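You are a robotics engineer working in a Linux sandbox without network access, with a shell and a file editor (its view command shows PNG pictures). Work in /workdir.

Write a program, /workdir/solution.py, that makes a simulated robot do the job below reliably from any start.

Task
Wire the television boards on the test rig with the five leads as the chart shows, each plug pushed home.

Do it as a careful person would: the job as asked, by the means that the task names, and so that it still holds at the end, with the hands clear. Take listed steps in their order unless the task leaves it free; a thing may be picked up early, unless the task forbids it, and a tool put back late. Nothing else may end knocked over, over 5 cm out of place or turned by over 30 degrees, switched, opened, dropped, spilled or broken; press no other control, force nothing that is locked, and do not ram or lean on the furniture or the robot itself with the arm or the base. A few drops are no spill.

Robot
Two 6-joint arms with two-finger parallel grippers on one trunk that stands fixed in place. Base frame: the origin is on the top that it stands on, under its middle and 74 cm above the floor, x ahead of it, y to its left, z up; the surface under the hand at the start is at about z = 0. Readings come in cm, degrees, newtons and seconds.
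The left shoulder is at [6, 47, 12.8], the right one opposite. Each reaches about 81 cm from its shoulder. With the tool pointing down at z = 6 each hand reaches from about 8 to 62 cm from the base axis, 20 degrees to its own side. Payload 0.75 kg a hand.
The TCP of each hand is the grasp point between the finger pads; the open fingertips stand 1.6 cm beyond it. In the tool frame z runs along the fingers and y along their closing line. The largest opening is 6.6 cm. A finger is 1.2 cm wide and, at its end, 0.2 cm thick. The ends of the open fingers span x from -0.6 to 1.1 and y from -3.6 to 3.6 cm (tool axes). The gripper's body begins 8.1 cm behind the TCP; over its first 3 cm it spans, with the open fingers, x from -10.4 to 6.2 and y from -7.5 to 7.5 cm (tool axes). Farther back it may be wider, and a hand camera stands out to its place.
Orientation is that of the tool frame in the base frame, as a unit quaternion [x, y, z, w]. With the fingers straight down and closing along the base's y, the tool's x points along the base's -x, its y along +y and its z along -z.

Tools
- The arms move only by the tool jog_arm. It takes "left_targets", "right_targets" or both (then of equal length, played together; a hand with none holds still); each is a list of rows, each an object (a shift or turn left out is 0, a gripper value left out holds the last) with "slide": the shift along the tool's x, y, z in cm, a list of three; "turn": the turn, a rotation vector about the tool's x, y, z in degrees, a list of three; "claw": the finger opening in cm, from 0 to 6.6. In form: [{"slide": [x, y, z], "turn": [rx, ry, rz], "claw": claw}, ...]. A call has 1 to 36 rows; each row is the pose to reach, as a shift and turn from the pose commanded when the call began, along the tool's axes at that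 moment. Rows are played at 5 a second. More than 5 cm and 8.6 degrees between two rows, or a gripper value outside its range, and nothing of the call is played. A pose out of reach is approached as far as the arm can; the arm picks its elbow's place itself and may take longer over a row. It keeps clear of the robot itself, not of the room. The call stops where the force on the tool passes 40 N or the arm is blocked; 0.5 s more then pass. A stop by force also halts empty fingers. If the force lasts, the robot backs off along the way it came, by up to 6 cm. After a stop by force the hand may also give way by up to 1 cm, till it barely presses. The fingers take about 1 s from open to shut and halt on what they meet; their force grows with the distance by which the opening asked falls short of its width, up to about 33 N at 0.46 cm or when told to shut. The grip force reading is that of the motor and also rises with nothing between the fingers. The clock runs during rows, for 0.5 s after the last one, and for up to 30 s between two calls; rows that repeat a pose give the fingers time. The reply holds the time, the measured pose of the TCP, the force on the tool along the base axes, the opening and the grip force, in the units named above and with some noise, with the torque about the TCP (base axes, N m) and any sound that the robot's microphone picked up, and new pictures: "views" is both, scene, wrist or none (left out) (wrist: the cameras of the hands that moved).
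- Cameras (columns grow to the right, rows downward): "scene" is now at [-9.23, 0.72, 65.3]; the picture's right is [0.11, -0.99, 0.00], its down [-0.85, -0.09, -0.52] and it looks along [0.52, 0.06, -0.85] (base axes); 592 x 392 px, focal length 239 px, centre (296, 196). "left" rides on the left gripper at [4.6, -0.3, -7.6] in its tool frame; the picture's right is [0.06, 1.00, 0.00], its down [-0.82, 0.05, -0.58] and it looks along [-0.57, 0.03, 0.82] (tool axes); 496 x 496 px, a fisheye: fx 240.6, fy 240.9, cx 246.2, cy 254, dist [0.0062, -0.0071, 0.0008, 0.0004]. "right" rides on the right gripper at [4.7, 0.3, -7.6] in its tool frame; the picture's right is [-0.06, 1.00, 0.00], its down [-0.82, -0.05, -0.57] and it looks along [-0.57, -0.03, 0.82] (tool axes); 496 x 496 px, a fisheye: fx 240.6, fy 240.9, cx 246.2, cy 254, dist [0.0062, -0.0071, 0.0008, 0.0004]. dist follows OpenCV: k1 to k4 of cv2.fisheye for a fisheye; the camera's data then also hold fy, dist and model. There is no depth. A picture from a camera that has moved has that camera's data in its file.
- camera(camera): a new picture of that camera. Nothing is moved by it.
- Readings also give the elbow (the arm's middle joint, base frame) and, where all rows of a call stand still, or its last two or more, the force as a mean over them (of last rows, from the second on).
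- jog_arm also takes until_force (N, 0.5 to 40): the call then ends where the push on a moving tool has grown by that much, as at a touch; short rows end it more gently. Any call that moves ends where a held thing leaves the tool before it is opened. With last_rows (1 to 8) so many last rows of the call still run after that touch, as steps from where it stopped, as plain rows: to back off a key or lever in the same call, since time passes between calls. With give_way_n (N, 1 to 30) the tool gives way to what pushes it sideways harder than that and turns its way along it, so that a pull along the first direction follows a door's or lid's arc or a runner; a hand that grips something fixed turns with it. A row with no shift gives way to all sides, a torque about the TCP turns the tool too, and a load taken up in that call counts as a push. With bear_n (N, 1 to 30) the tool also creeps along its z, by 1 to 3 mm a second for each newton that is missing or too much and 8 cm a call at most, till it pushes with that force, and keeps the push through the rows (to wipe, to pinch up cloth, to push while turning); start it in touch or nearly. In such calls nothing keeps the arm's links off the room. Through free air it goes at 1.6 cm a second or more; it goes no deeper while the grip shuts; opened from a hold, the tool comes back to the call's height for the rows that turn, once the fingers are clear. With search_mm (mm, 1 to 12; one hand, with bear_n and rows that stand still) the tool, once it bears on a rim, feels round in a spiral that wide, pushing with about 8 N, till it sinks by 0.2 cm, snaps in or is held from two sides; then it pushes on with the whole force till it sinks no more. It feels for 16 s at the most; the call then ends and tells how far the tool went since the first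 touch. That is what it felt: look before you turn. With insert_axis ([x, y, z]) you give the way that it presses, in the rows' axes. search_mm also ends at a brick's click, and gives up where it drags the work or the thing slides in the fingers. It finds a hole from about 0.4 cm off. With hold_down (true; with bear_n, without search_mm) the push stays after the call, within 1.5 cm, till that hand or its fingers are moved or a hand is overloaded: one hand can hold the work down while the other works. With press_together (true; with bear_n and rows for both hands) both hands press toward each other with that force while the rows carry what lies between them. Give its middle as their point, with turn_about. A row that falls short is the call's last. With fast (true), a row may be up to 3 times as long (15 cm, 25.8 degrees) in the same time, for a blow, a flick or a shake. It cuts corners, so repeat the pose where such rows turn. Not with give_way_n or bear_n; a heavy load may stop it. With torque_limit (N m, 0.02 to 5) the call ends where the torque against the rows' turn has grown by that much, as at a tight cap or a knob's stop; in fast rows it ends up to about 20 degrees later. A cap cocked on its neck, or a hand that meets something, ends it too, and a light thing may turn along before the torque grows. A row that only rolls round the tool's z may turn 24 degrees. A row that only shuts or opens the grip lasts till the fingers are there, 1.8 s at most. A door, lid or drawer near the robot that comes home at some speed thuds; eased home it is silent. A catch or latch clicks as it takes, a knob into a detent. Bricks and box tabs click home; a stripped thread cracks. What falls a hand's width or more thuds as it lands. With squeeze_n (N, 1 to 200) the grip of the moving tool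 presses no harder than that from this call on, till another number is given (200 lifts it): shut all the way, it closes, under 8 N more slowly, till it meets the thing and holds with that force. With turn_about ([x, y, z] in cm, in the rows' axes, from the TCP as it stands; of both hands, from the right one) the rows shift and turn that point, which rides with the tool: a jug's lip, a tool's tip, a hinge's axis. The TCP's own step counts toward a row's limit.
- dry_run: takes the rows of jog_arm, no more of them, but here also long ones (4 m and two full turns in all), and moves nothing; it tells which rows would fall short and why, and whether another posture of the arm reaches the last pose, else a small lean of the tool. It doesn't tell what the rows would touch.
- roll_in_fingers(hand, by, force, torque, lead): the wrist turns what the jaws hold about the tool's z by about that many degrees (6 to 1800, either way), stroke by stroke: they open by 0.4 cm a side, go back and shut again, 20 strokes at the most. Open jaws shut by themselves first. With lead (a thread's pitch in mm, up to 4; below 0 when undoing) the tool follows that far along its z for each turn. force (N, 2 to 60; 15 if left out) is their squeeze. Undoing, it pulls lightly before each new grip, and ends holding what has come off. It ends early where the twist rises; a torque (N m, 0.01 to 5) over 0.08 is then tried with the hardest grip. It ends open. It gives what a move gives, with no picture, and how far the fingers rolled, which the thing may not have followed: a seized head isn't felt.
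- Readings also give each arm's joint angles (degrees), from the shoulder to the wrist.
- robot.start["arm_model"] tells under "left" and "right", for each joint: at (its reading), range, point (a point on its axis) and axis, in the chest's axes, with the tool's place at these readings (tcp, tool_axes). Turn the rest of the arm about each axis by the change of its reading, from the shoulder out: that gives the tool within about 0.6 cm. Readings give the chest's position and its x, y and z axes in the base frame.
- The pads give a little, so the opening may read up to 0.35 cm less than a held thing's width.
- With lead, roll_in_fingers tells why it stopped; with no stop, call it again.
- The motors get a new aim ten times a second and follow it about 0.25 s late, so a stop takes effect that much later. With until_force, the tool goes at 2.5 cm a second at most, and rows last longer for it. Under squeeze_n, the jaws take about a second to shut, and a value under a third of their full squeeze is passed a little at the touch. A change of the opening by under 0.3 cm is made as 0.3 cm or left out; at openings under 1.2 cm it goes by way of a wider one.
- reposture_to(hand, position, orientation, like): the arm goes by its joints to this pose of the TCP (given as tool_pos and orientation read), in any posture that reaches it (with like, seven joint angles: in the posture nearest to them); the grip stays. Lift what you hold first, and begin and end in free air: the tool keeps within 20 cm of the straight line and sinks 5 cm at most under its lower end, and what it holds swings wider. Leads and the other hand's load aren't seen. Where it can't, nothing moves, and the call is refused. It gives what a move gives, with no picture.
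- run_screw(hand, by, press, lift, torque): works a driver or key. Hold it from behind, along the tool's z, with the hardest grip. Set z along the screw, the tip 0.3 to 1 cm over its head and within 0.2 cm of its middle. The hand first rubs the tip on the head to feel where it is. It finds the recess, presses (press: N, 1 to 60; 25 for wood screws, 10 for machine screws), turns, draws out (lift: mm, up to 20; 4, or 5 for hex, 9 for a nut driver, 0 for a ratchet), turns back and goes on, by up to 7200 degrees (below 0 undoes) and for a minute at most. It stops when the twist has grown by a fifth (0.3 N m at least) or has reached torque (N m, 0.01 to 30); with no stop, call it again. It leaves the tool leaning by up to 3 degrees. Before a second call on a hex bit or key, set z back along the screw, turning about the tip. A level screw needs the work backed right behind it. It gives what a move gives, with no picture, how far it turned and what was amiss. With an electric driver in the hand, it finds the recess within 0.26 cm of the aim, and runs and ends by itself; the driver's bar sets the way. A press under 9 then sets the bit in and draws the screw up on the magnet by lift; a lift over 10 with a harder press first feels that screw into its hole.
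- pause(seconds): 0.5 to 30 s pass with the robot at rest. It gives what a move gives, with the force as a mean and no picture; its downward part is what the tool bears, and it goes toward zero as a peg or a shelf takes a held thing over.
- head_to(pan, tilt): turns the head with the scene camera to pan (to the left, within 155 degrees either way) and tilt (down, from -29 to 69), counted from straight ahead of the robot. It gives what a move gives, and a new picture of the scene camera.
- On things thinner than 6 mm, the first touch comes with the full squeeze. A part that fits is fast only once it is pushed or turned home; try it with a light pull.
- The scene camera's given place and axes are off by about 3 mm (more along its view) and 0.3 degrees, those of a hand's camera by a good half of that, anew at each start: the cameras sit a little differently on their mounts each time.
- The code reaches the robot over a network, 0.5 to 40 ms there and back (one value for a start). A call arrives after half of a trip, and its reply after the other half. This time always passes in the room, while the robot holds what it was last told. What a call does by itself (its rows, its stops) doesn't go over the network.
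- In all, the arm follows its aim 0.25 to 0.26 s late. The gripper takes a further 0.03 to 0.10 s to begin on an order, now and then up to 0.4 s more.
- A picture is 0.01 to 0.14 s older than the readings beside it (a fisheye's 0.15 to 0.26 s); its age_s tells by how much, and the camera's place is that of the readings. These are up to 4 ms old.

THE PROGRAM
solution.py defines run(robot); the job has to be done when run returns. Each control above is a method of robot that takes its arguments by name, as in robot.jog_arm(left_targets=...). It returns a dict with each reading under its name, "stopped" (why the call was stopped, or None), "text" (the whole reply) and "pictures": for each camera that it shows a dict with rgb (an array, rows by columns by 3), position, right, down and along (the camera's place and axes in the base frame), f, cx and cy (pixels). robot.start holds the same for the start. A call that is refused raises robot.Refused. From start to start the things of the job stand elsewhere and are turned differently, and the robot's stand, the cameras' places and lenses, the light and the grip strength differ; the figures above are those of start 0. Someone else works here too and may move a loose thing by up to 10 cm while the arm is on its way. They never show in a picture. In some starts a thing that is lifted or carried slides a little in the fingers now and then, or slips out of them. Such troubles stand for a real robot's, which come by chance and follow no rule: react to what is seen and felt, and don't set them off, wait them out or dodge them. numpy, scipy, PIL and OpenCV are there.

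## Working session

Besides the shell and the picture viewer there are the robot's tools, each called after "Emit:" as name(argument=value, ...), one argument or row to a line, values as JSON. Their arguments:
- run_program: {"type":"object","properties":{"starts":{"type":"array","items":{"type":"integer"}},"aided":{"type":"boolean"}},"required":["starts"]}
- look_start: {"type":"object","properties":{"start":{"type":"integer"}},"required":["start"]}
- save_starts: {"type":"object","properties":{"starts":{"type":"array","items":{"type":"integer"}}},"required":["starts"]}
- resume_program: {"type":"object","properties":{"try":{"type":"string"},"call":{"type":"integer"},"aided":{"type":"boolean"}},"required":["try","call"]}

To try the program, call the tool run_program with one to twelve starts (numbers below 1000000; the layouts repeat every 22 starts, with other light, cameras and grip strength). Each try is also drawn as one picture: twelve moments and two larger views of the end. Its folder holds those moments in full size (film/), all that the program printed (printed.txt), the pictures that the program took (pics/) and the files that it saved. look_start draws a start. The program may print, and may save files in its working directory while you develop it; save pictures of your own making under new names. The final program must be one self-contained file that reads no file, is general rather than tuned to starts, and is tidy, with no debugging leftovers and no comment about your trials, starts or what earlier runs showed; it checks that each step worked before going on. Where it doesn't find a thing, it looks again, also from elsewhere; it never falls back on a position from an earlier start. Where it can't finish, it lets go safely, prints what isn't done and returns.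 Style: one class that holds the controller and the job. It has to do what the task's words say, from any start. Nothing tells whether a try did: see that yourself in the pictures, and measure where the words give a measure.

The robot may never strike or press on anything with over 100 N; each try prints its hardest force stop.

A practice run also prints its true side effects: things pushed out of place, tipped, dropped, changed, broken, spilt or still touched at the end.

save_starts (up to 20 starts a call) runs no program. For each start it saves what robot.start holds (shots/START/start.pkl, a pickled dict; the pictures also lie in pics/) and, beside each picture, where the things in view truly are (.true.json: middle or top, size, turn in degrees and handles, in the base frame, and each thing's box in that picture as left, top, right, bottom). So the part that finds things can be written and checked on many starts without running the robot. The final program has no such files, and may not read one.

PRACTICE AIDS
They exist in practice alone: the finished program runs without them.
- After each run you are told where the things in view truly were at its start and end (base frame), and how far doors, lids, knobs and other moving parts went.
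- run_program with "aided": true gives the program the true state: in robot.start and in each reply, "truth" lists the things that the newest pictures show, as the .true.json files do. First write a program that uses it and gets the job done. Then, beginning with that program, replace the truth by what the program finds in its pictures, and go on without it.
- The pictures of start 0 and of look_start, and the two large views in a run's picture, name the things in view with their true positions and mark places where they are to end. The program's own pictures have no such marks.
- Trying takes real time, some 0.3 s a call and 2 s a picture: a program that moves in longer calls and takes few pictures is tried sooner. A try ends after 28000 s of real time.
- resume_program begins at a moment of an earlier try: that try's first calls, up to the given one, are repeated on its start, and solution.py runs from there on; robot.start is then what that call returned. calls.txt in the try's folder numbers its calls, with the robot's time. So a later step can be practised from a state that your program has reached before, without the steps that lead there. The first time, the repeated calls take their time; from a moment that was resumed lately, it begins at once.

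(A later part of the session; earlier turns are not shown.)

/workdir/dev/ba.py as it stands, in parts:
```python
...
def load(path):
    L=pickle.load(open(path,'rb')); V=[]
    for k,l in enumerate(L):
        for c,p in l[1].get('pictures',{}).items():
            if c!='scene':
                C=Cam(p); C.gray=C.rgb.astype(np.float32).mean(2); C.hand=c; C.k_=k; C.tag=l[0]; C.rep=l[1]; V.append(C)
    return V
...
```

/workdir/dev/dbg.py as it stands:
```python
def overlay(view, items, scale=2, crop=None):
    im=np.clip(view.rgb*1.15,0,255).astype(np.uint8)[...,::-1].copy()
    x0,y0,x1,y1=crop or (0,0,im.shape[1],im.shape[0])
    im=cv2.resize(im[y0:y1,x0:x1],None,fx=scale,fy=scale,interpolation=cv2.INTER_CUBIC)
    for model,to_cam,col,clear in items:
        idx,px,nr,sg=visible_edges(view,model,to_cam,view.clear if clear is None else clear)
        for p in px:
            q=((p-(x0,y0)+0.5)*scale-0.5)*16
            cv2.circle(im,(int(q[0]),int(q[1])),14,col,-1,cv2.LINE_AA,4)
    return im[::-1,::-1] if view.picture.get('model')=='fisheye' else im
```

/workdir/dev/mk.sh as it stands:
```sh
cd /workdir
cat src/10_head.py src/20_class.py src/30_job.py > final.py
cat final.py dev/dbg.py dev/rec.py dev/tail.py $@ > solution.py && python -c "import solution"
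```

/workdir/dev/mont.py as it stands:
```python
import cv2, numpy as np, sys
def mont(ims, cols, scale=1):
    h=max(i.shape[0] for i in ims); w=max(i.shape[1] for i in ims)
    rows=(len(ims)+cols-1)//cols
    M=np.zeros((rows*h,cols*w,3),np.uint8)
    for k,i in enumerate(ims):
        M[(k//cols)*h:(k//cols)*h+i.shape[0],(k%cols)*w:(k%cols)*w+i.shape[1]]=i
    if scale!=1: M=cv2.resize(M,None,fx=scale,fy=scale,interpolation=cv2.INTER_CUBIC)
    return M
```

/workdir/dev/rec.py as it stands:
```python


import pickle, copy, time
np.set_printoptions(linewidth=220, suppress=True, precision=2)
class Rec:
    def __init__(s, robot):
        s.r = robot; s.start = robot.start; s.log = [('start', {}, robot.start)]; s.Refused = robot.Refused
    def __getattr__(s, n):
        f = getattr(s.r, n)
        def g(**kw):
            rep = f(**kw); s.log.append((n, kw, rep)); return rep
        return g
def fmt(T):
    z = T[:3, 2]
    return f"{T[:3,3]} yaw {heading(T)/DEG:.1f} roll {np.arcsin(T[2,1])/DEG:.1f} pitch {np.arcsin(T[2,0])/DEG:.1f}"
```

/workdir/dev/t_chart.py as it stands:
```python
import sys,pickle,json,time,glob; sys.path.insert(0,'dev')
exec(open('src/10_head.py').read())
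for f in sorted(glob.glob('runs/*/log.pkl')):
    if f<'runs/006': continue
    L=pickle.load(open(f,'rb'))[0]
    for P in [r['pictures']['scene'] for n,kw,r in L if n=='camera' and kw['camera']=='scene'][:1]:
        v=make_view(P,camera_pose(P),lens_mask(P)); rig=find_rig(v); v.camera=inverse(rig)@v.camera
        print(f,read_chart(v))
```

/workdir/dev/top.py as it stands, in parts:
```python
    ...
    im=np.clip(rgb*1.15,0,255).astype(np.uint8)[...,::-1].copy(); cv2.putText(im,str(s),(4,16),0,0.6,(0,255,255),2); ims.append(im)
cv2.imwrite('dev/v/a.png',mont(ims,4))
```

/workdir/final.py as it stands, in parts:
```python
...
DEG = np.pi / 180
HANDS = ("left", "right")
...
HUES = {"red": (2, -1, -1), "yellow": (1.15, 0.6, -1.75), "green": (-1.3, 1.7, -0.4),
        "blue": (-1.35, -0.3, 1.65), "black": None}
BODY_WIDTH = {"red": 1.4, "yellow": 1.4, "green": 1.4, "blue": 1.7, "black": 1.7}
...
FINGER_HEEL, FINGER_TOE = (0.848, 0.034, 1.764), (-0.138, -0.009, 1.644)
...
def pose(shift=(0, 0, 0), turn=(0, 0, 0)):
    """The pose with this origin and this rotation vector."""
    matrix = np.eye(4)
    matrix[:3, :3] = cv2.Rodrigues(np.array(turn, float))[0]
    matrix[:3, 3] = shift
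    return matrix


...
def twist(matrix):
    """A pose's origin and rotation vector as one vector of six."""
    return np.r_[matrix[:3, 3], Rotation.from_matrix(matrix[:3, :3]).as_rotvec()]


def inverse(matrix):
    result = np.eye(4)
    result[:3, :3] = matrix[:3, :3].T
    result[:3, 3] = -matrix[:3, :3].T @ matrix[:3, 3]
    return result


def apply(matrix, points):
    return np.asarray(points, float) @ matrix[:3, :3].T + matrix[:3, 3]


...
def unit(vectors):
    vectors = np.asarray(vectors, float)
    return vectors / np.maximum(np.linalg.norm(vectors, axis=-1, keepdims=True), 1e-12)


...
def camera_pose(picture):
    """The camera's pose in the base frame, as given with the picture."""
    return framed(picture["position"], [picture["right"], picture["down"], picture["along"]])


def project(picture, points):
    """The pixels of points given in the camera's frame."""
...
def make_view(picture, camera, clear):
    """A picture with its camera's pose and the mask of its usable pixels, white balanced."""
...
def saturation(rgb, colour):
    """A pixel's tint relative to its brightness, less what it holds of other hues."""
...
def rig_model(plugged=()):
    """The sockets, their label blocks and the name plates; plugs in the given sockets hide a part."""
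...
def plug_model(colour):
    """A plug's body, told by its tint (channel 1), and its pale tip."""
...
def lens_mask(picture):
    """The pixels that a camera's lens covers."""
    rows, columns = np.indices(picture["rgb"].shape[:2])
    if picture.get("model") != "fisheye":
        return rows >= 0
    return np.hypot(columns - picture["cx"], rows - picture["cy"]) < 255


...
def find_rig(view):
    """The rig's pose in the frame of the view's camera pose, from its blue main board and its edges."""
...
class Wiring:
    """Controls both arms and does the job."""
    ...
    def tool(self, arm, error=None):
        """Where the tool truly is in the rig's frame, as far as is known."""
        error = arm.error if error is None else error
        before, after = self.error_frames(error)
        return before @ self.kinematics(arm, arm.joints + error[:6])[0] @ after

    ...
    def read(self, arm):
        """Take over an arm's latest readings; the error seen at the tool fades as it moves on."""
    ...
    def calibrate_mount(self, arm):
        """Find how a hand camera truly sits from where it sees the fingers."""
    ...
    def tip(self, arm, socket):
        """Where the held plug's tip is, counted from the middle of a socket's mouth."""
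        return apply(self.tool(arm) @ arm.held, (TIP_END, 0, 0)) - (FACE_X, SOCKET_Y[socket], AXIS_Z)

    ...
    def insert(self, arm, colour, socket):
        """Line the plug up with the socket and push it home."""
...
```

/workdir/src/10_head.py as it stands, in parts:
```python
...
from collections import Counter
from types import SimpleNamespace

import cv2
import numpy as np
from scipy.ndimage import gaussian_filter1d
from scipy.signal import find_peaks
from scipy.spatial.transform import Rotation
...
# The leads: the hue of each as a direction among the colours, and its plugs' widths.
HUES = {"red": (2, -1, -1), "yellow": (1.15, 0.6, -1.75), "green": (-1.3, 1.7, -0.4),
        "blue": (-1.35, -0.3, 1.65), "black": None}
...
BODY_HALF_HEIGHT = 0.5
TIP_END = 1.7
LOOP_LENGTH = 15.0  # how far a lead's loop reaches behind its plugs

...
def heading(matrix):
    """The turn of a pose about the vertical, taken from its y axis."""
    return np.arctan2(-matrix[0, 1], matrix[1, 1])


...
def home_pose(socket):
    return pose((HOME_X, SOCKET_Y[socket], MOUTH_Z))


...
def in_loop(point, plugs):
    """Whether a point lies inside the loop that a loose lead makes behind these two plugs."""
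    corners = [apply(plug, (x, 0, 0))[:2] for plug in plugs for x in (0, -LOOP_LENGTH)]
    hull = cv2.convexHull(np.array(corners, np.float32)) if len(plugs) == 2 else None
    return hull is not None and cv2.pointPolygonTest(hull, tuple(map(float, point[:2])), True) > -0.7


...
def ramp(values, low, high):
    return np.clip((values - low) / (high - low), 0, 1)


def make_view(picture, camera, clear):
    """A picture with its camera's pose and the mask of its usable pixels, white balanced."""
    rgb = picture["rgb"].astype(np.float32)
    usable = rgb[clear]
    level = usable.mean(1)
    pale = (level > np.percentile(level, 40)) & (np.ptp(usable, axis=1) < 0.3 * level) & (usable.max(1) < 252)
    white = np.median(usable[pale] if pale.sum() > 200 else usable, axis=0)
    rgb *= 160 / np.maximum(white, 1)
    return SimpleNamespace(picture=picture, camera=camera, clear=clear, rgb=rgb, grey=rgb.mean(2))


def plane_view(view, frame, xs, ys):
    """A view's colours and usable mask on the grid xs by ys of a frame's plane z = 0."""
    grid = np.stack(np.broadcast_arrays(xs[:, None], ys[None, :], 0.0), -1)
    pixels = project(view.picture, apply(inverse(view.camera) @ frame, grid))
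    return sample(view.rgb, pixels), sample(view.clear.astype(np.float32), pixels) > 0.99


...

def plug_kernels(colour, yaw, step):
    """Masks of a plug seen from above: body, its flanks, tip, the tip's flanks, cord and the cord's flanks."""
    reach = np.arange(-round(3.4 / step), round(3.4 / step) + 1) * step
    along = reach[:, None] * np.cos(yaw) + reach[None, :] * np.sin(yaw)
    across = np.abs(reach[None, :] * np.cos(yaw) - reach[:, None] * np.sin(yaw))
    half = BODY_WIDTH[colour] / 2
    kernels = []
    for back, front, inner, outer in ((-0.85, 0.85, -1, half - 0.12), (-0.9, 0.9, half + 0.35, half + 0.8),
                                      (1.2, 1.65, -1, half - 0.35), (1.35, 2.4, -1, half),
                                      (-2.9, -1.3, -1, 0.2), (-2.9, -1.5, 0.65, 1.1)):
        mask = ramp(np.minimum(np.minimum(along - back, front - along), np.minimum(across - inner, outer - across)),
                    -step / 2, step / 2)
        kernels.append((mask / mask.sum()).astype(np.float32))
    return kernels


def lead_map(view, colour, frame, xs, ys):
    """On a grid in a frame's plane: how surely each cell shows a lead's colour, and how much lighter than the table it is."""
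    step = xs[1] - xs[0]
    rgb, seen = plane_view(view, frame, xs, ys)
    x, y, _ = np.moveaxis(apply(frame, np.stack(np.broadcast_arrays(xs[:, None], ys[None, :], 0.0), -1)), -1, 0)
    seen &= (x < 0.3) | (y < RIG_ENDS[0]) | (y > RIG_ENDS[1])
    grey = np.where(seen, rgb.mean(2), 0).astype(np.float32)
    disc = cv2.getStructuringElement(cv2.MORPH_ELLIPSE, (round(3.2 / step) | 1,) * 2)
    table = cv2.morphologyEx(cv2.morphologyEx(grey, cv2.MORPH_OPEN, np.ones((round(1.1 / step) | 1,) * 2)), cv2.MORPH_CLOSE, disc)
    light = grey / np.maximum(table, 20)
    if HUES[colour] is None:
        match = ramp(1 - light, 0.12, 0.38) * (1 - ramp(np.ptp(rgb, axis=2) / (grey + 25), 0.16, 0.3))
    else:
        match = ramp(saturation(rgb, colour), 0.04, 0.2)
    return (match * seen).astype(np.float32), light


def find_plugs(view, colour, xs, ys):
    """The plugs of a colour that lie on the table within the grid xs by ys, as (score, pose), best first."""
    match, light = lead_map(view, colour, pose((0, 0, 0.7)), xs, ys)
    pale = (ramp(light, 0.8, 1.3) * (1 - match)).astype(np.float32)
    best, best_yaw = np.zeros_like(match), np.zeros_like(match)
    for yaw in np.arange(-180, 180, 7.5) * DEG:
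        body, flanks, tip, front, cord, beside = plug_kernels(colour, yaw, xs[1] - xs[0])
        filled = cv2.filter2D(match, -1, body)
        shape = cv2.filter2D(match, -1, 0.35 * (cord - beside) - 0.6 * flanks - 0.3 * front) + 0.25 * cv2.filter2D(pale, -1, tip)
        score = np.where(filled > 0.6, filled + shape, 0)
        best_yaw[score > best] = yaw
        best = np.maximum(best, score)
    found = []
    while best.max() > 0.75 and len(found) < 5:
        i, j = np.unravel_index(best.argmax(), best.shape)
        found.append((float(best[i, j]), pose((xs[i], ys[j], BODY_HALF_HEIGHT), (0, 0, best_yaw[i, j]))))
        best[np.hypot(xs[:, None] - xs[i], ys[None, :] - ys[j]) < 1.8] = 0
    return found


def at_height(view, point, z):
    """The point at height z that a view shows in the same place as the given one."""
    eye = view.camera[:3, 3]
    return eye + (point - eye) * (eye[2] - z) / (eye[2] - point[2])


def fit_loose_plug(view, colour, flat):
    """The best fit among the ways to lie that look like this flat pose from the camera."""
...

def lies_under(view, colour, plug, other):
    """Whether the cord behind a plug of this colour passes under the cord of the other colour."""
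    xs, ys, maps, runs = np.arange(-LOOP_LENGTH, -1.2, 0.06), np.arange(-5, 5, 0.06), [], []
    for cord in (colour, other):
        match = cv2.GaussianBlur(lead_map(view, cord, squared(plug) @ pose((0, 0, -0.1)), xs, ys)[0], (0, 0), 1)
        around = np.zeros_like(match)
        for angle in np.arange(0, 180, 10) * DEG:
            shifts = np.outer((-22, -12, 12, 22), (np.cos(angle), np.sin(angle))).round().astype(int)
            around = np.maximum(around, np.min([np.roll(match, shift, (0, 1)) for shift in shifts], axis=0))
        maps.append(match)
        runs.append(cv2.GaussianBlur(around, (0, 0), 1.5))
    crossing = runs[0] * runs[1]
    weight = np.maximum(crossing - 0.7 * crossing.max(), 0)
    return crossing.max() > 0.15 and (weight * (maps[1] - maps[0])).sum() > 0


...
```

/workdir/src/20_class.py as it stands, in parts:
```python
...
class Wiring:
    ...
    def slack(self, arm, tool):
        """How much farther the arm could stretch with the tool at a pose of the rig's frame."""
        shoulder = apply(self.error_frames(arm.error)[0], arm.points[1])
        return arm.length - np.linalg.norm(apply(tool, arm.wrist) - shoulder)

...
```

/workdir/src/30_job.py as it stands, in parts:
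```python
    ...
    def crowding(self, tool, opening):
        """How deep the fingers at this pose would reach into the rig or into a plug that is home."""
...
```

```bash
cd /workdir && cat > dev/tail.py <<'EOF'


class Dbg(Wiring):
    def __init__(s, robot):
        s.R = Rec(robot); s.n = 0; s.shots = []; s.depth = 0
        super().__init__(s.R)
    def p(s, *a): print(f'[{len(s.R.log)-1:3d}]' + ' ' * s.depth, *a)
    def mark(s, v, pose_, colour, col=(255, 0, 255)):
        v.items.append((plug_model(colour), pose_, col)); s.shot(v)
    def shot(s, v):
        items = [(rig_model(s.plugged), inverse(v.camera), (0, 255, 0), None)] + [(m, inverse(v.camera) @ p, c, None) for m, p, c in v.items]
        cv2.imwrite(f'd{v.call:03d}_{v.tag}.jpg', overlay(v, items, 2))
    def look(s, arm):
        v = super().look(arm); v.call = len(s.R.log) - 1; v.items = []; v.tag = s.stack[-1]; v.hand = arm.hand
        s.shots.append(dict(call=v.call, hand=arm.hand, view=v, mount=arm.mount, opening=arm.opening, held=arm.held, plugged=dict(s.plugged), camera0=v.camera, doubt=arm.doubt, tag=v.tag))
        return v
    def sight_rig(s, arm, v):
        t0 = s.tool(arm); f = super().sight_rig(arm, v); d = twist(s.tool(arm) @ inverse(t0))
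        s.p('rig', arm.hand, 'ok' if f.good else 'BAD', f.count, round(f.share, 2), s.tool(arm)[:3, 3] - t0[:3, 3], d[3:] / DEG, 'at', s.tool(arm)[:3, 3]); s.shot(v)
        return f
    def sight_plug(s, arm, v, colour, *a, **k):
        h0 = arm.held; f = super().sight_plug(arm, v, colour, *a, **k); d = twist(inverse(h0) @ arm.held)
        s.p('held', 'BAD' if not f.good else 'SLID' if np.abs(d[:3]).max() > 0.3 or np.abs(d[3:]).max() > 6 * DEG else 'ok', f.count, round(f.share, 2), 'd', d[:3], d[3:] / DEG, 'toe', apply(inverse(arm.held), FINGER_TOE), 'tilt', round(np.arcsin(arm.held[2, 0]) / DEG), 'w', arm.opening); s.mark(v, f.pose, colour)
        return f
    def sight_seated(s, v, socket):
        f = super().sight_seated(v, socket)
        s.p('seated', socket, 'home' if f.home else 'NOT HOME', f.count, round(f.share, 2), fmt(inverse(home_pose(socket)) @ f.pose)); s.mark(v, f.pose, s.plugged[socket])
        return f
    def find_again(s, arm, colour, plug, within):
        r, v = super().find_again(arm, colour, plug, within)
        if r is None: s.p('again NOTHING')
        else: s.p('again', 'ok' if r[2, 2] > np.cos(7 * DEG) else 'TILTED', fmt(r)); s.mark(v, r, colour, (0, 255, 255))
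        return r, v
    def move(s, arm, *g, **k):
        r = super().move(arm, *g, **k); F = s.readings.get(arm.hand + '_mean force', s.readings[arm.hand + '_force']); ins = s.socket is not None and arm.held is not None
        if 'push' in k or not r or np.linalg.norm(F) > 12 or s.readings.get('heard') or ins:
            s.p('move', np.array(k['push']) if 'push' in k else '', 'F', F, 'tip' if ins else 'miss', s.tip(arm, s.socket) if ins else s.tool(arm)[:3, 3] - g[-1][:3, 3], s.readings['stopped'] or '', s.readings.get('heard') or '')
        return r
    def go(s, arm, *g, **k):
        r = super().go(arm, *g, **k)
        if not r: s.p('GO FAILED', s.tool(arm)[:3, 3] - g[-1][:3, 3], s.readings['stopped'])
        return r
    def grip(s, arm, o):
        r = super().grip(arm, o); s.p('grip' if o else 'shut', round(o, 1), arm.opening, s.readings[arm.hand + '_grasp_force'], 'F', s.readings[arm.hand + '_force'], s.readings['stopped'] or '', s.readings.get('heard') or '', 'at', s.tool(arm)[:3, 3]); return r
    def can_reach(s, arm, *t):
        r = super().can_reach(arm, *t)
        if not r: s.p('UNREACHABLE', arm.hand, t[-1][:3, 3], s.R.log[-1][2]['text'][:300] if s.R.log[-1][0] == 'dry_run' else '')
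        return r
    def plan_grip(s, colour, plug, goal):
        r = super().plan_grip(colour, plug, goal)
        if r: s.p('plan', r[0].hand, 'tilt', round(np.arcsin(r[1][0, 2]) / DEG), 'slack', round(s.slack(r[0], plug @ r[1]), 1), round(s.slack(r[0], goal @ r[1]), 1), 'crowd', round(s.crowding(plug @ r[1], BODY_WIDTH[colour] + 1.1), 2))
        else: s.p('NO PLAN')
        return r
    socket = None
    stack = ['top']
def _trace(name):
    f = getattr(Wiring, name)
    def g(s, *a, **k):
        def sh(x): return x.hand if hasattr(x, 'hand') else fmt(x) if getattr(x, 'shape', 0) == (4, 4) else [sh(y) for y in x] if isinstance(x, (list, tuple)) else round(float(x), 1) if isinstance(x, float) else x
        s.p('>', name, *[sh(x) for x in (a[:3] if name == 'pick' else a)]); s.depth += 1; s.stack.append(name)
        if name in ('advance', 'pick', 'carry'): s.states[len(s.R.log) - 1] = (name, copy.deepcopy({k: v for k, v in s.__dict__.items() if k not in ('R', 'robot', 'shots', 'states', 'readings', 'loose')}))
        if name == 'insert': s.socket = a[2]
        r = f(s, *a, **k); s.depth -= 1; s.stack.pop()
        if name == 'insert': s.socket = None
        if r is not None: s.p('<', name, 'FAILED' if r is False else sh(r))
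        return r
    setattr(Dbg, name, g)
Dbg.states = {}
for _n in ('prepare', 'advance', 'survey', 'pick', 'carry', 'insert', 'lay_down', 'press', 'inspect', 'lay_aside', 'plug_in'):
    if hasattr(Wiring, _n): _trace(_n)
_spot = spot_plugs
def spot_plugs(view, colour, centre, radius):
    r = _spot(view, colour, centre, radius)
    for f in r: W.p('spot', colour, round(f.score, 2), f.count, round(f.share, 2), fmt(f.pose)); W.mark(view, f.pose, colour)
    W.shots[-1].update(colour=colour, centre=centre, radius=radius)
    return r
_under = lies_under
def lies_under(view, colour, plug, other):
    r = _under(view, colour, plug, other); W.p('UNDER' if r else 'OVER', colour, other); return r
_way = way_past_cords
def way_past_cords(*a):
    r = _way(*a)
    if abs(r) > 0.01: W.p('SIDESTEP', round(r, 1))
    return r
def dump(w):
    for sh in w.shots: sh['camera'] = sh.pop('view').camera
    pickle.dump((w.R.log, w.shots, w.to_rig, w.states), open('log.pkl', 'wb'))
def run(robot):
    global W
    W = w = Dbg(robot)
    try: w.run()
    finally:
        dump(w); print('\n' * 2000)
EOF
sh dev/mk.sh
cat > dev/t_high.py <<'EOF'
import sys,pickle,json,time; sys.path.insert(0,'dev')
exec(open('final.py').read()); exec(open('dev/dbg.py').read())
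np.set_printoptions(linewidth=200,suppress=True,precision=2)
tot=Counter()
for s in range(20):
    S=pickle.load(open(f'shots/{s}/start.pkl','rb')); P=S['pictures']['scene']
    v=make_view(P,camera_pose(P),lens_mask(P)); rig=find_rig(v)
    T=json.load(open(f'shots/{s}/pics/000_scene.true.json'))['things']
    w=Wiring(SimpleNamespace(start=S,camera=lambda camera:S)); w.to_rig=inverse(rig)
    for h in HANDS:
        arm=w.arms[h]; w.calibrate_mount(arm); v=w.look(arm); f=w.sight_rig(arm,v)
        if not f.good: print(s,h,'rig BAD',f.count,f.share, w.tool(arm)[:3,3]); continue
        found={}
        t0=time.time()
        for c in HUES:
            tr=[apply(w.to_rig,t['centre']) for t in T if t['name']==c+' plug']
            fits=spot_plugs(v,c,v.camera[:2,3]+(1.5,0),19); found[c]=fits
            for p in tr:
                px=project(v.picture,apply(inverse(v.camera),[p+d for d in((2,0,0),(-2,0,0),(0,1,0),(0,-1,0))])).round().astype(int)
                vis=(px>=0).all() and (px<496).all() and v.clear[px[:,1],px[:,0]].all() and np.abs(p[:2]-v.camera[:2,3]-(1.5,0)).max()<17
                hit=[f for f in fits if np.hypot(*(f.pose[:2,3]-p[:2]))<1.5]
                if vis: tot['vis']+=1; tot['hit']+=bool(hit)
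                if vis and not hit: print(s,h,'MISS',c,p,'rel',p-v.camera[:3,3])
                if hit and hit[0].pose[2,2]<np.cos(7*DEG): tot['tilted']+=1; print(s,h,c,'tilted',fmt(hit[0].pose),hit[0].share)
            for f in fits:
                if all(np.hypot(*(f.pose[:2,3]-p[:2]))>1.5 for p in tr): tot['false']+=1; print(s,h,'FALSE',c,fmt(f.pose),f.score,f.share)
        for c in HUES:
            for o in HUES:
                for f in found[o]:
                    if o!=c and in_loop(f.pose[:3,3],[g.pose for g in found[c][:2]]): print(s,h,o,'in loop of',c,'under' if _under(v,o,f.pose,c) else 'over')
        tot['t']+=time.time()-t0
print(tot)
EOF
sed -i 's/_under(v/lies_under(v/' dev/t_high.py; python dev/t_high.py
```

```text
Traceback (most recent call last):
  File "/workdir/dev/t_high.py", line 24, in <module>
    if hit and hit[0].pose[2,2]<np.cos(7*DEG): tot['tilted']+=1; print(s,h,c,'tilted',fmt(hit[0].pose),hit[0].share)
                                                                                      ^^^
NameError: name 'fmt' is not defined
```

```bash
cd /workdir && sed -i "s#exec(open('dev/dbg.py').read())#exec(open('dev/dbg.py').read()); exec(open('dev/rec.py').read())#" dev/t_high.py; python dev/t_high.py
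```

```text
0 left green tilted [-6.35 11.02  0.49] yaw -16.3 roll -9.8 pitch -1.2 0.96
0 left black tilted [-4.23 25.09  1.53] yaw -30.5 roll -0.6 pitch -11.9 0.94
0 left MISS black [-7.03 20.07  0.5 ] rel [ -5.94  -2.17 -30.94]
0 right blue tilted [ -4.63 -18.31   0.89] yaw 30.7 roll -3.9 pitch -19.0 0.9803921568627451
1 left red in loop of black over
3 left green tilted [-8.69 13.79  0.68] yaw 6.7 roll -14.8 pitch -15.7 0.9302325581395349
3 left MISS black [-5.41 26.02  0.49] rel [ -6.87  -2.73 -30.58]
3 left MISS black [-4.32 19.62  0.49] rel [ -5.78  -9.13 -30.58]
4 left red tilted [-5.11 34.18  1.11] yaw 16.9 roll 10.4 pitch 8.2 0.9523809523809523
4 left green in loop of black over
5 left green tilted [-4.11 -2.35  0.6 ] yaw -2.2 roll -27.1 pitch -3.0 0.88
5 left MISS black [-12.11  16.41   0.5 ] rel [ -6.4    0.14 -30.29]
5 right blue tilted [ -6.89 -14.97   0.46] yaw -6.8 roll -9.8 pitch -2.0 0.8727272727272727
6 left MISS black [-5.24 18.21  0.5 ] rel [  0.46   1.15 -30.63]
6 right blue tilted [-10.64  -1.17   0.52] yaw 16.2 roll 3.5 pitch -16.5 0.9818181818181818
6 right blue in loop of green over
7 left blue tilted [-11.02  -1.85   0.45] yaw 36.6 roll -8.4 pitch -0.6 0.9583333333333334
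7 left blue in loop of green over
8 left green tilted [-10.79  -2.88   0.77] yaw -2.0 roll -15.0 pitch 2.0 0.88
8 left green in loop of black over
8 right yellow tilted [-10.74 -19.39   0.45] yaw -19.7 roll -7.1 pitch -1.3 0.9555555555555556
9 right blue tilted [-10.31 -16.71   0.91] yaw 24.0 roll -4.3 pitch -13.1 0.984375
10 left red in loop of black over
11 left MISS black [-7.28 17.37  0.5 ] rel [ -5.25  -8.11 -34.2 ]
11 right green tilted [ -7.09 -12.89   1.06] yaw -3.7 roll -17.7 pitch -7.5 0.94
11 right green in loop of blue over
12 left MISS black [-6.95 20.78  0.49] rel [ -6.27  -1.27 -30.64]
12 right blue tilted [ -4.2  -17.99   0.47] yaw 0.3 roll -9.7 pitch -0.1 0.8909090909090909
13 left black tilted [-12.59  24.88   1.25] yaw -173.3 roll 14.7 pitch 13.5 0.9111111111111111
14 right yellow in loop of blue under
16 right MISS yellow [-11.22 -13.05   0.5 ] rel [ -1.72  -2.57 -30.58]
16 right MISS yellow [ -5.7  -23.34   0.5 ] rel [  3.8  -12.86 -30.58]
17 left red in loop of black over
17 right yellow in loop of blue over
18 left MISS black [-10.03  18.79   0.5 ] rel [ -0.1   -0.78 -32.54]
19 left blue tilted [-15.78  -0.81   2.42] yaw 25.7 roll -22.7 pitch -15.3 0.9375
Counter({'t': 181.3032054901123, 'vis': 153, 'hit': 143, 'tilted': 16})
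```

```bash
cd /workdir && python - <<'EOF'
p='src/10_head.py'; s=open(p).read()
a=s.index('def plug_kernels('); b=s.index('def lead_map(')
s=s[:a]+'''@lru_cache
def plug_kernels(colour, step):
    """For each of YAWS, the masks of a plug from above: its body, the shape around that, and its tip."""
    reach = np.arange(-round(3.2 / step), round(3.2 / step) + 1) * step
    x, y = (part.reshape(-1, 1) for part in np.meshgrid(reach, reach, indexing="ij"))
    along, across = x * np.cos(YAWS) + y * np.sin(YAWS), np.abs(y * np.cos(YAWS) - x * np.sin(YAWS))
    half = BODY_WIDTH[colour] / 2

    def strip(back, front, inner, outer):
        mask = ramp(np.min([along - back, front - along, across - inner, outer - across], axis=0), -step / 2, step / 2)
        return mask / mask.sum(0)

    cord = strip(-2.9, -1.3, -1, 0.2) - strip(-2.9, -1.5, 0.65, 1.1)
    shape = 0.35 * cord - 0.6 * strip(-0.9, 0.9, half + 0.35, half + 0.8) - 0.3 * strip(1.35, 2.4, -1, half)
    return strip(-0.85, 0.85, -1, half - 0.12), shape, strip(1.2, 1.65, -1, half - 0.35)


'''+s[b:]
a=s.index('def find_plugs('); b=s.index('def at_height(')
s=s[:a]+'''def find_plugs(view, colour, xs, ys):
    """The plugs of a colour that lie on the table within the grid xs by ys, as (score, pose), best first."""
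    step = round(xs[1] - xs[0], 3)
    match, light = lead_map(view, colour, pose((0, 0, 0.7)), xs, ys)
    pale = ramp(light, 0.8, 1.3) * (1 - match)
    i, j = np.nonzero(cv2.blur(match, (round(1.1 / step) | 1,) * 2) > 0.6)
    body, shape, tip = plug_kernels(colour, step)
    size = round(np.sqrt(len(body)))
    match, pale = (sliding_window_view(np.pad(image, size // 2), (size, size))[i, j].reshape(-1, size ** 2) for image in (match, pale))
    filled = match @ body
    scores, found = np.where(filled > 0.6, filled + match @ shape + 0.25 * pale @ tip, 0), []
    while scores.max(initial=0) > 0.75 and len(found) < 5:
        cell, yaw = np.unravel_index(scores.argmax(), scores.shape)
        found.append((scores[cell, yaw], pose((xs[i[cell]], ys[j[cell]], BODY_HALF_HEIGHT), (0, 0, YAWS[yaw]))))
        scores[np.hypot(i - i[cell], j - j[cell]) * step < 1.8] = 0
    return found


'''+s[b:]
s=s.replace('''from types import SimpleNamespace
''','''from functools import lru_cache
from types import SimpleNamespace
''').replace('''import numpy as np
''','''import numpy as np
from numpy.lib.stride_tricks import sliding_window_view
''').replace('''LOOP_LENGTH = 15.0''','''YAWS = np.arange(-180, 180, 7.5) * DEG  # the headings under which a plug is sought
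LOOP_LENGTH = 15.0''')
open(p,'w').write(s)
EOF
sh dev/mk.sh
cat > dev/t_miss.py <<'EOF'
import sys,pickle,json,time; sys.path.insert(0,'dev')
exec(open('final.py').read()); exec(open('dev/dbg.py').read()); exec(open('dev/rec.py').read())
from mont import mont
ims=[]
for s,h,c,p in [(0,'left','black',(-7,20)),(3,'left','black',(-5,23)),(5,'left','black',(-12,16)),(6,'left','black',(-5,18)),(11,'left','black',(-7,17)),(12,'left','black',(-7,21)),(13,'left','black',(-13,24)),(18,'left','black',(-10,19)),(16,'right','yellow',(-9,-17))]:
    S=pickle.load(open(f'shots/{s}/start.pkl','rb')); P=S['pictures']['scene']
    v=make_view(P,camera_pose(P),lens_mask(P)); rig=find_rig(v)
    w=Wiring(SimpleNamespace(start=S,camera=lambda camera:S)); w.to_rig=inverse(rig)
    arm=w.arms[h]; w.calibrate_mount(arm); v=w.look(arm); f=w.sight_rig(arm,v)
    xs=np.arange(p[0]-8,p[0]+8,.13); ys=np.arange(p[1]-9,p[1]+9,.13)
    t0=time.time(); F=find_plugs(v,c,xs,ys); t1=time.time()
    print(s,c,round(t1-t0,2),[(round(sc,2),q[:2,3].round(1),round(heading(q)/DEG),(lambda f:(f.count,round(f.share,2)))(fit_loose_plug(v,c,q))) for sc,q in F],round(time.time()-t1,2))
    m,l=lead_map(v,c,pose((0,0,.7)),xs,ys); rgb,_=plane_view(v,pose((0,0,.7)),xs,ys)
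    im=np.hstack([np.clip(rgb,0,255)[::-1,::-1,::-1],np.repeat(m[::-1,::-1,None]*255,3,2)]).astype(np.uint8); ims.append(cv2.resize(im,None,fx=1.7,fy=1.7))
cv2.imwrite('dev/v/a.png',mont(ims,3))
EOF
python dev/t_miss.py
```

```text
0 black 0.05 [(np.float64(1.05), array([-4.1, 25.4]), -23, (60, np.float64(0.94)))] 0.13
3 black 0.01 [] 0.0
5 black 0.02 [(np.float64(1.55), array([-13.5,  22.5]), 15, (51, np.float64(0.93))), (np.float64(0.91), array([-12.3,  16.1]), 15, (41, np.float64(0.75)))] 0.17
6 black 0.01 [(np.float64(1.58), array([-5.6, 25.1]), 0, (54, np.float64(0.98)))] 0.02
11 black 0.02 [(np.float64(0.95), array([-7.8, 11.4]), -15, (49, np.float64(0.89))), (np.float64(0.91), array([-9.7, 11.5]), -172, (15, np.float64(0.33)))] 0.19
12 black 0.02 [(np.float64(1.49), array([-6.3, 27.9]), -7, (62, np.float64(0.86)))] 0.03
13 black 0.01 [(np.float64(0.98), array([-12.7,  25. ]), 172, (33, np.float64(0.89)))] 0.18
18 black 0.01 [(np.float64(1.57), array([-10.9,  25.6]), 7, (58, np.float64(0.91)))] 0.03
16 yellow 0.02 [(np.float64(0.94), array([ -7.9, -24.1]), 30, (19, np.float64(0.43)))] 0.13
```

View /workdir/dev/v/a.png

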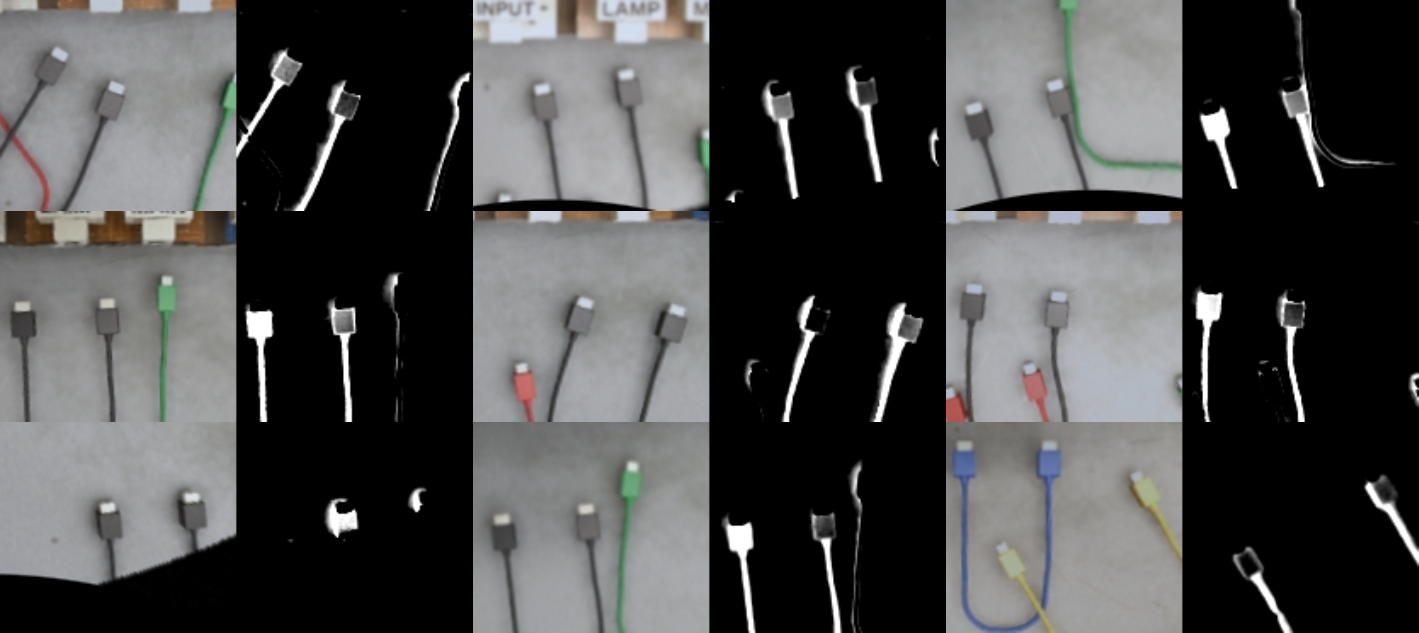

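```bash
cd /workdir && cat > dev/t_col.py <<'EOF'
import sys,pickle,json,time; sys.path.insert(0,'dev')
exec(open('final.py').read()); exec(open('dev/dbg.py').read()); exec(open('dev/rec.py').read())
out={c:[] for c in HUES}; V=[]
for s in range(20):
    S=pickle.load(open(f'shots/{s}/start.pkl','rb')); P=S['pictures']['scene']
    v=make_view(P,camera_pose(P),lens_mask(P)); rig=find_rig(v)
    T=json.load(open(f'shots/{s}/pics/000_scene.true.json'))['things']
    w=Wiring(SimpleNamespace(start=S,camera=lambda camera:S)); w.to_rig=inverse(rig)
    for h in HANDS:
        arm=w.arms[h]; w.calibrate_mount(arm); v=w.look(arm); f=w.sight_rig(arm,v)
        tr={c:[apply(w.to_rig,t['centre']) for t in T if t['name']==c+' plug'] for c in HUES}
        V.append((s,h,v,tr))
        for c in HUES:
            for p in tr[c]:
                rgb,seen=plane_view(v,pose((p[0],p[1],0.95)),np.arange(-.2,.21,.1),np.arange(-.15,.16,.1))
                if seen.all(): out[c].append((s,np.median(rgb.reshape(-1,3),0),p-v.camera[:3,3]))
pickle.dump(V,open('dev/high.pkl','wb'))
e1=unit((1,-1,0)); e2=unit((1,1,-2))
for c in HUES:
    if HUES[c] is None: continue
    print(c,'model hue',round(np.degrees(np.arctan2(np.dot(HUES[c],e2),np.dot(HUES[c],e1)))))
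    A=sorted(out[c],key=lambda o:saturation(o[1],c))
    for s,m,d in A[:5]+A[len(A)//2:len(A)//2+1]+A[-1:]: print('  ',s,m.round(),'hue',round(np.degrees(np.arctan2(m@e2,m@e1))),'chroma',round(np.hypot(m@e1,m@e2)/(m.mean()+25),2),'sat',round(float(saturation(m,c)),2),d.round())
EOF
python dev/t_col.py
```

```text
red model hue 30
   13 [174. 110. 108.] hue 32 chroma 0.34 sat 0.33 [ -4.  -1. -34.]
   12 [170. 107. 106.] hue 31 chroma 0.34 sat 0.34 [-12.   0. -31.]
   13 [164.  96.  95.] hue 31 chroma 0.39 sat 0.38 [ -1.   4. -34.]
   11 [197. 110. 106.] hue 32 chroma 0.45 sat 0.43 [-10.  -4. -34.]
   12 [175.  88.  84.] hue 32 chroma 0.52 sat 0.5 [-14.   7. -31.]
   18 [133.  44.  39.] hue 33 chroma 0.77 sat 0.72 [  4.  47. -31.]
   14 [163.  52.  46.] hue 32 chroma 0.83 sat 0.79 [ -5.  17. -30.]
yellow model hue 80
   12 [164. 173. 162.] hue 142 chroma 0.04 sat -0.03 [ -1. -31. -33.]
   12 [163. 170. 152.] hue 113 chroma 0.07 sat 0.01 [  1. -20. -33.]
   16 [168. 175. 146.] hue 103 chroma 0.12 sat 0.05 [ -2.  -3. -31.]
   16 [170. 176. 141.] hue 101 chroma 0.14 sat 0.07 [  4. -13. -31.]
   16 [173. 178. 140.] hue 97 chroma 0.16 sat 0.1 [  8. -38. -36.]
   14 [195. 191. 106.] hue 88 chroma 0.37 sat 0.31 [  5. -17. -31.]
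   1 [221. 185.  70.] hue 77 chroma 0.61 sat 0.57 [ -2. -22. -31.]
green model hue 167
   16 [114. 160. 118.] hue 155 chroma 0.23 sat 0.17 [  0.   5. -31.]
   6 [111. 157. 119.] hue 160 chroma 0.23 sat 0.19 [  2.  -3. -31.]
   5 [124. 177. 135.] hue 161 chroma 0.23 sat 0.2 [ -3.   2. -30.]
   6 [106. 153. 117.] hue 164 chroma 0.23 sat 0.21 [  2. -21. -31.]
   6 [112. 162. 123.] hue 162 chroma 0.24 sat 0.21 [ -3.   1. -30.]
   14 [ 70. 130.  84.] hue 163 chroma 0.37 sat 0.34 [  6.  -3. -30.]
   1 [ 59. 146.  83.] hue 165 chroma 0.53 sat 0.51 [  4.  27. -31.]
blue model hue -110
   12 [111. 132. 181.] hue -107 chroma 0.31 sat 0.28 [  4. -15. -33.]
   12 [107. 127. 179.] hue -106 chroma 0.32 sat 0.3 [  4.  -9. -33.]
   5 [116. 137. 199.] hue -104 chroma 0.35 sat 0.3 [ -5.  -4. -30.]
   15 [100. 119. 174.] hue -104 chroma 0.35 sat 0.3 [  0.  -6. -30.]
   15 [101. 120. 176.] hue -104 chroma 0.35 sat 0.3 [ -0.   0. -30.]
   4 [ 91. 117. 182.] hue -106 chroma 0.43 sat 0.39 [  6. -10. -35.]
   14 [ 65. 103. 183.] hue -108 chroma 0.6 sat 0.57 [  6. -31. -30.]
```

```bash
cd /workdir && python - <<'EOF'
import sys,pickle,cv2,numpy as np; sys.path.insert(0,'dev')
from mont import mont
ims=[]
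for s,h in [(12,'right'),(16,'right'),(15,'right'),(12,'left'),(11,'left'),(13,'right')]:
    S=pickle.load(open(f'shots/{s}/start.pkl','rb')); im=S['pictures'][h]['rgb'][::-1,::-1,::-1].copy(); cv2.putText(im,f'{s}{h}',(4,16),0,0.6,(0,255,255),2); ims.append(im)
cv2.imwrite('dev/v/a.png',mont(ims,3))
for s in range(20):
    S=pickle.load(open(f'shots/{s}/start.pkl','rb'))
    print(s,[np.percentile(S['pictures'][h]['rgb'][30:200,150:350].reshape(-1,3),70,axis=0).astype(int).tolist() for h in ('left','right')],end='; ')
EOF
```

```text
0 [[202, 192, 181], [183, 174, 162]]; 1 [[138, 139, 133], [178, 179, 175]]; 2 [[182, 183, 174], [214, 208, 197]]; 3 [[190, 182, 166], [202, 190, 176]]; 4 [[182, 179, 170], [180, 166, 157]]; 5 [[211, 206, 186], [205, 199, 186]]; 6 [[185, 178, 163], [181, 180, 168]]; 7 [[187, 183, 173], [174, 173, 171]]; 8 [[182, 184, 177], [181, 182, 173]]; 9 [[158, 148, 137], [161, 150, 136]]; 10 [[200, 192, 178], [180, 179, 175]]; 11 [[183, 179, 167], [205, 203, 193]]; 12 [[237, 230, 208], [254, 244, 222]]; 13 [[157, 154, 143], [193, 188, 175]]; 14 [[147, 143, 136], [175, 171, 163]]; 15 [[236, 225, 211], [205, 187, 175]]; 16 [[200, 192, 176], [229, 218, 198]]; 17 [[194, 187, 181], [208, 196, 186]]; 18 [[164, 162, 156], [163, 152, 145]]; 19 [[192, 188, 181], [184, 179, 171]]; 
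```

View /workdir/dev/v/a.png

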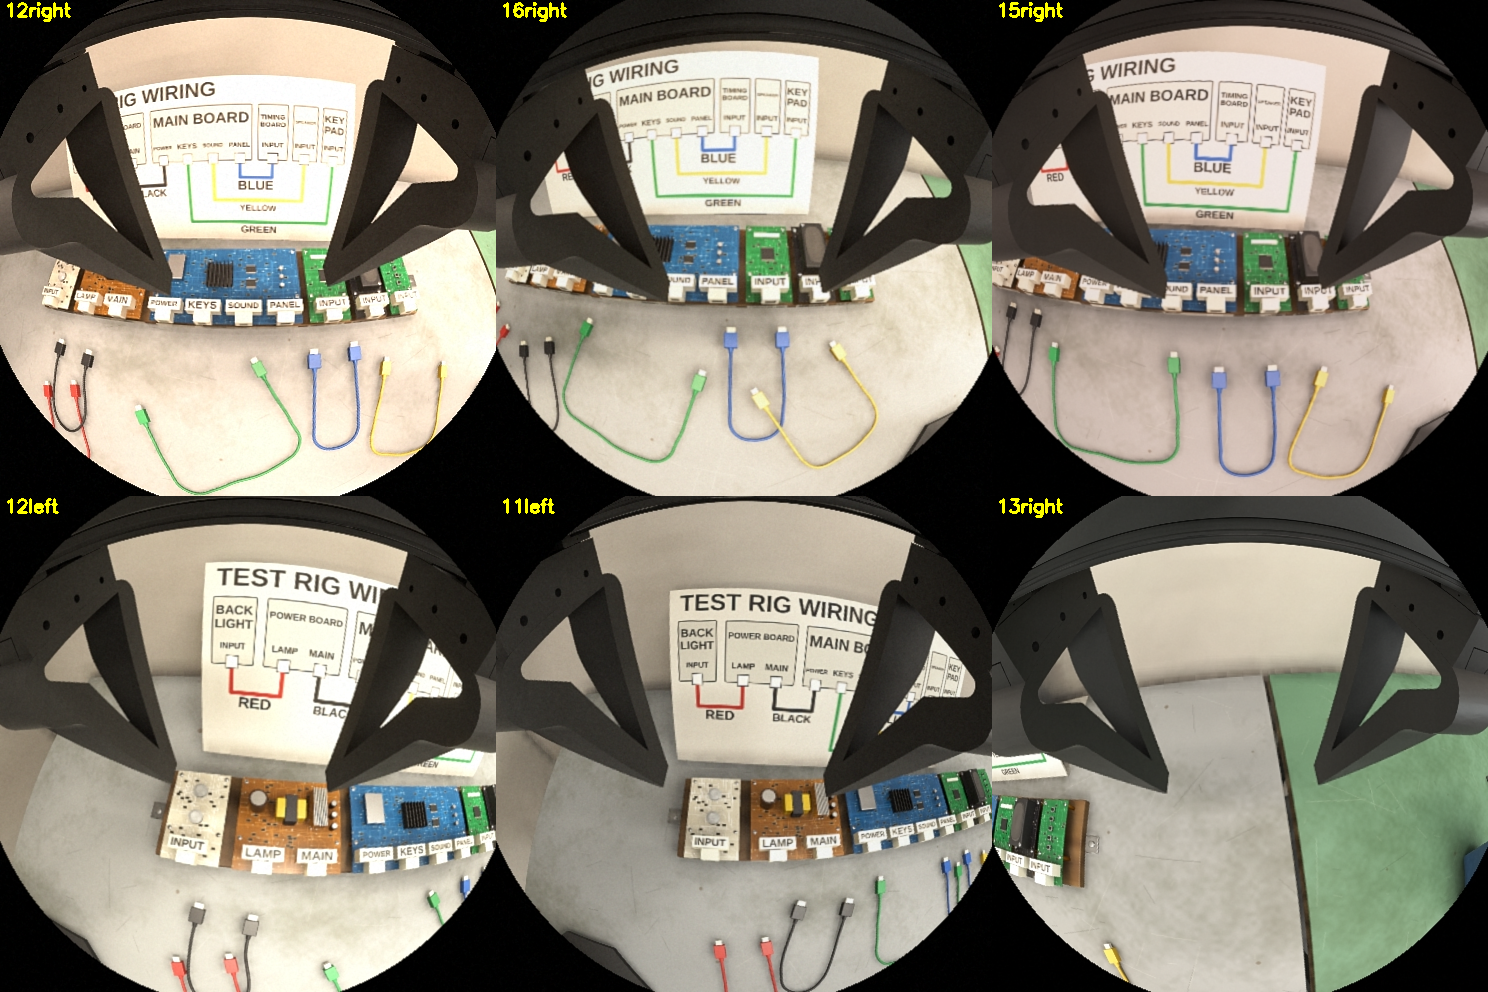

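```bash
cd /workdir && python - <<'EOF'
p='src/10_head.py'; s=open(p).read()
def rep(a,b):
    global s
    assert s.count(a)==1,(s.count(a),a)
    s=s.replace(a,b)
rep('"yellow": (1.15, 0.6, -1.75)','"yellow": (1.05, 0.8, -1.85)')
rep('''    disc = cv2.getStructuringElement(cv2.MORPH_ELLIPSE, (round(3.2 / step) | 1,) * 2)
    table = cv2.morphologyEx(cv2.morphologyEx(grey, cv2.MORPH_OPEN, np.ones((round(1.1 / step) | 1,) * 2)), cv2.MORPH_CLOSE, disc)
''','''    table = closed(cv2.morphologyEx(grey, cv2.MORPH_OPEN, np.ones((round(1.1 / step) | 1,) * 2)), 3.2 / step)
''')
rep('''        match = ramp(saturation(rgb, colour), 0.04, 0.2)
''','''        match = ramp(saturation(rgb, colour), 0.03, 0.15)
''')
rep('''def make_view(''','''def closed(image, size):
    """An image with its dark gaps filled that are narrower than so many pixels."""
    return cv2.morphologyEx(image, cv2.MORPH_CLOSE, cv2.getStructuringElement(cv2.MORPH_ELLIPSE, (round(size) | 1,) * 2))


def make_view(''')
rep('''    pale = ramp(light, 0.8, 1.3) * (1 - match)
''','''    pale = ramp(light, 0.8, 1.3) * (1 - match)
    match = np.maximum(match, 0.9 * closed(match, (BODY_WIDTH[colour] + 0.2) / step))  # glare leaves only a body's outline
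''')
open(p,'w').write(s)
EOF
sh dev/mk.sh
cat > dev/t_high.py <<'EOF'
import sys,pickle,json,time; sys.path.insert(0,'dev')
exec(open('final.py').read()); exec(open('dev/dbg.py').read()); exec(open('dev/rec.py').read())
tot=Counter()
for s,h,v,TR in pickle.load(open('dev/high.pkl','rb')):
    found={}; t0=time.time()
    for c in HUES:
        tr=TR[c]
        fits=spot_plugs(v,c,v.camera[:2,3]+(1.5,0),19); found[c]=fits
        for p in tr:
            px=project(v.picture,apply(inverse(v.camera),[p+d for d in((2,0,0),(-2,0,0),(0,1,0),(0,-1,0))])).round().astype(int)
            vis=(px>=0).all() and (px<496).all() and v.clear[px[:,1],px[:,0]].all() and np.abs(p[:2]-v.camera[:2,3]-(1.5,0)).max()<17
            hit=[f for f in fits if np.hypot(*(f.pose[:2,3]-p[:2]))<1.5]
            if vis: tot['vis']+=1; tot['hit']+=bool(hit)
            if vis and not hit: print(s,h,'MISS',c,p,'rel',p-v.camera[:3,3],[(round(sc,2),round(fit_loose_plug(v,c,q).share,2)) for sc,q in find_plugs(v,c,np.arange(p[0]-4,p[0]+4,.13),np.arange(p[1]-4,p[1]+4,.13))])
            if hit and hit[0].pose[2,2]<np.cos(7*DEG): tot['tilted']+=1
            if hit and abs(heading(hit[0].pose))>1: print(s,h,'YAW',c,fmt(hit[0].pose),hit[0].score,hit[0].share)
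        for f in fits:
            if all(np.hypot(*(f.pose[:2,3]-p[:2]))>1.5 for p in tr): tot['false']+=1; print(s,h,'FALSE',c,fmt(f.pose),f.score,f.share)
    for c in HUES:
        for o in HUES:
            for f in found[o]:
                if o!=c and in_loop(f.pose[:3,3],[g.pose for g in found[c][:2]]): print(s,h,o,'in loop of',c,'under' if lies_under(v,o,f.pose,c) else 'over')
    tot['t']+=time.time()-t0
print(tot)
EOF
python dev/t_high.py; python dev/t_chart.py 2>&1 | tail -3; nproc
```

```text
1 left red in loop of black over
3 left MISS black [-4.32 19.62  0.49] rel [ -5.78  -9.13 -30.58] []
4 left green in loop of black over
5 left black in loop of green under
7 left blue in loop of green over
7 left blue in loop of green over
8 left green in loop of black over
10 left red in loop of black over
11 right green in loop of blue over
12 left red in loop of black over
13 left YAW black [-12.59  24.88   1.25] yaw -173.3 roll 14.7 pitch 13.5 1.1232242416946985 0.9111111111111111
14 right yellow in loop of blue under
16 right yellow in loop of blue over
17 left red in loop of black over
17 right yellow in loop of blue over
18 left MISS black [-10.03  18.79   0.5 ] rel [ -0.1   -0.78 -32.54] []
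Counter({'vis': 153, 'hit': 151, 't': 32.458534955978394, 'tilted': 21})
runs/010_start10/log.pkl {'red': [0, 1], 'yellow': [5, 8], 'green': [4, 9], 'blue': [6, 7], 'black': [2, 3]}
runs/010_start3/log.pkl {'red': [0, 1], 'yellow': [5, 8], 'green': [4, 9], 'blue': [6, 7], 'black': [2, 3]}
runs/010_start5/log.pkl {'red': [0, 1], 'yellow': [5, 8], 'green': [4, 9], 'blue': [6, 7], 'black': [2, 3]}
2
```

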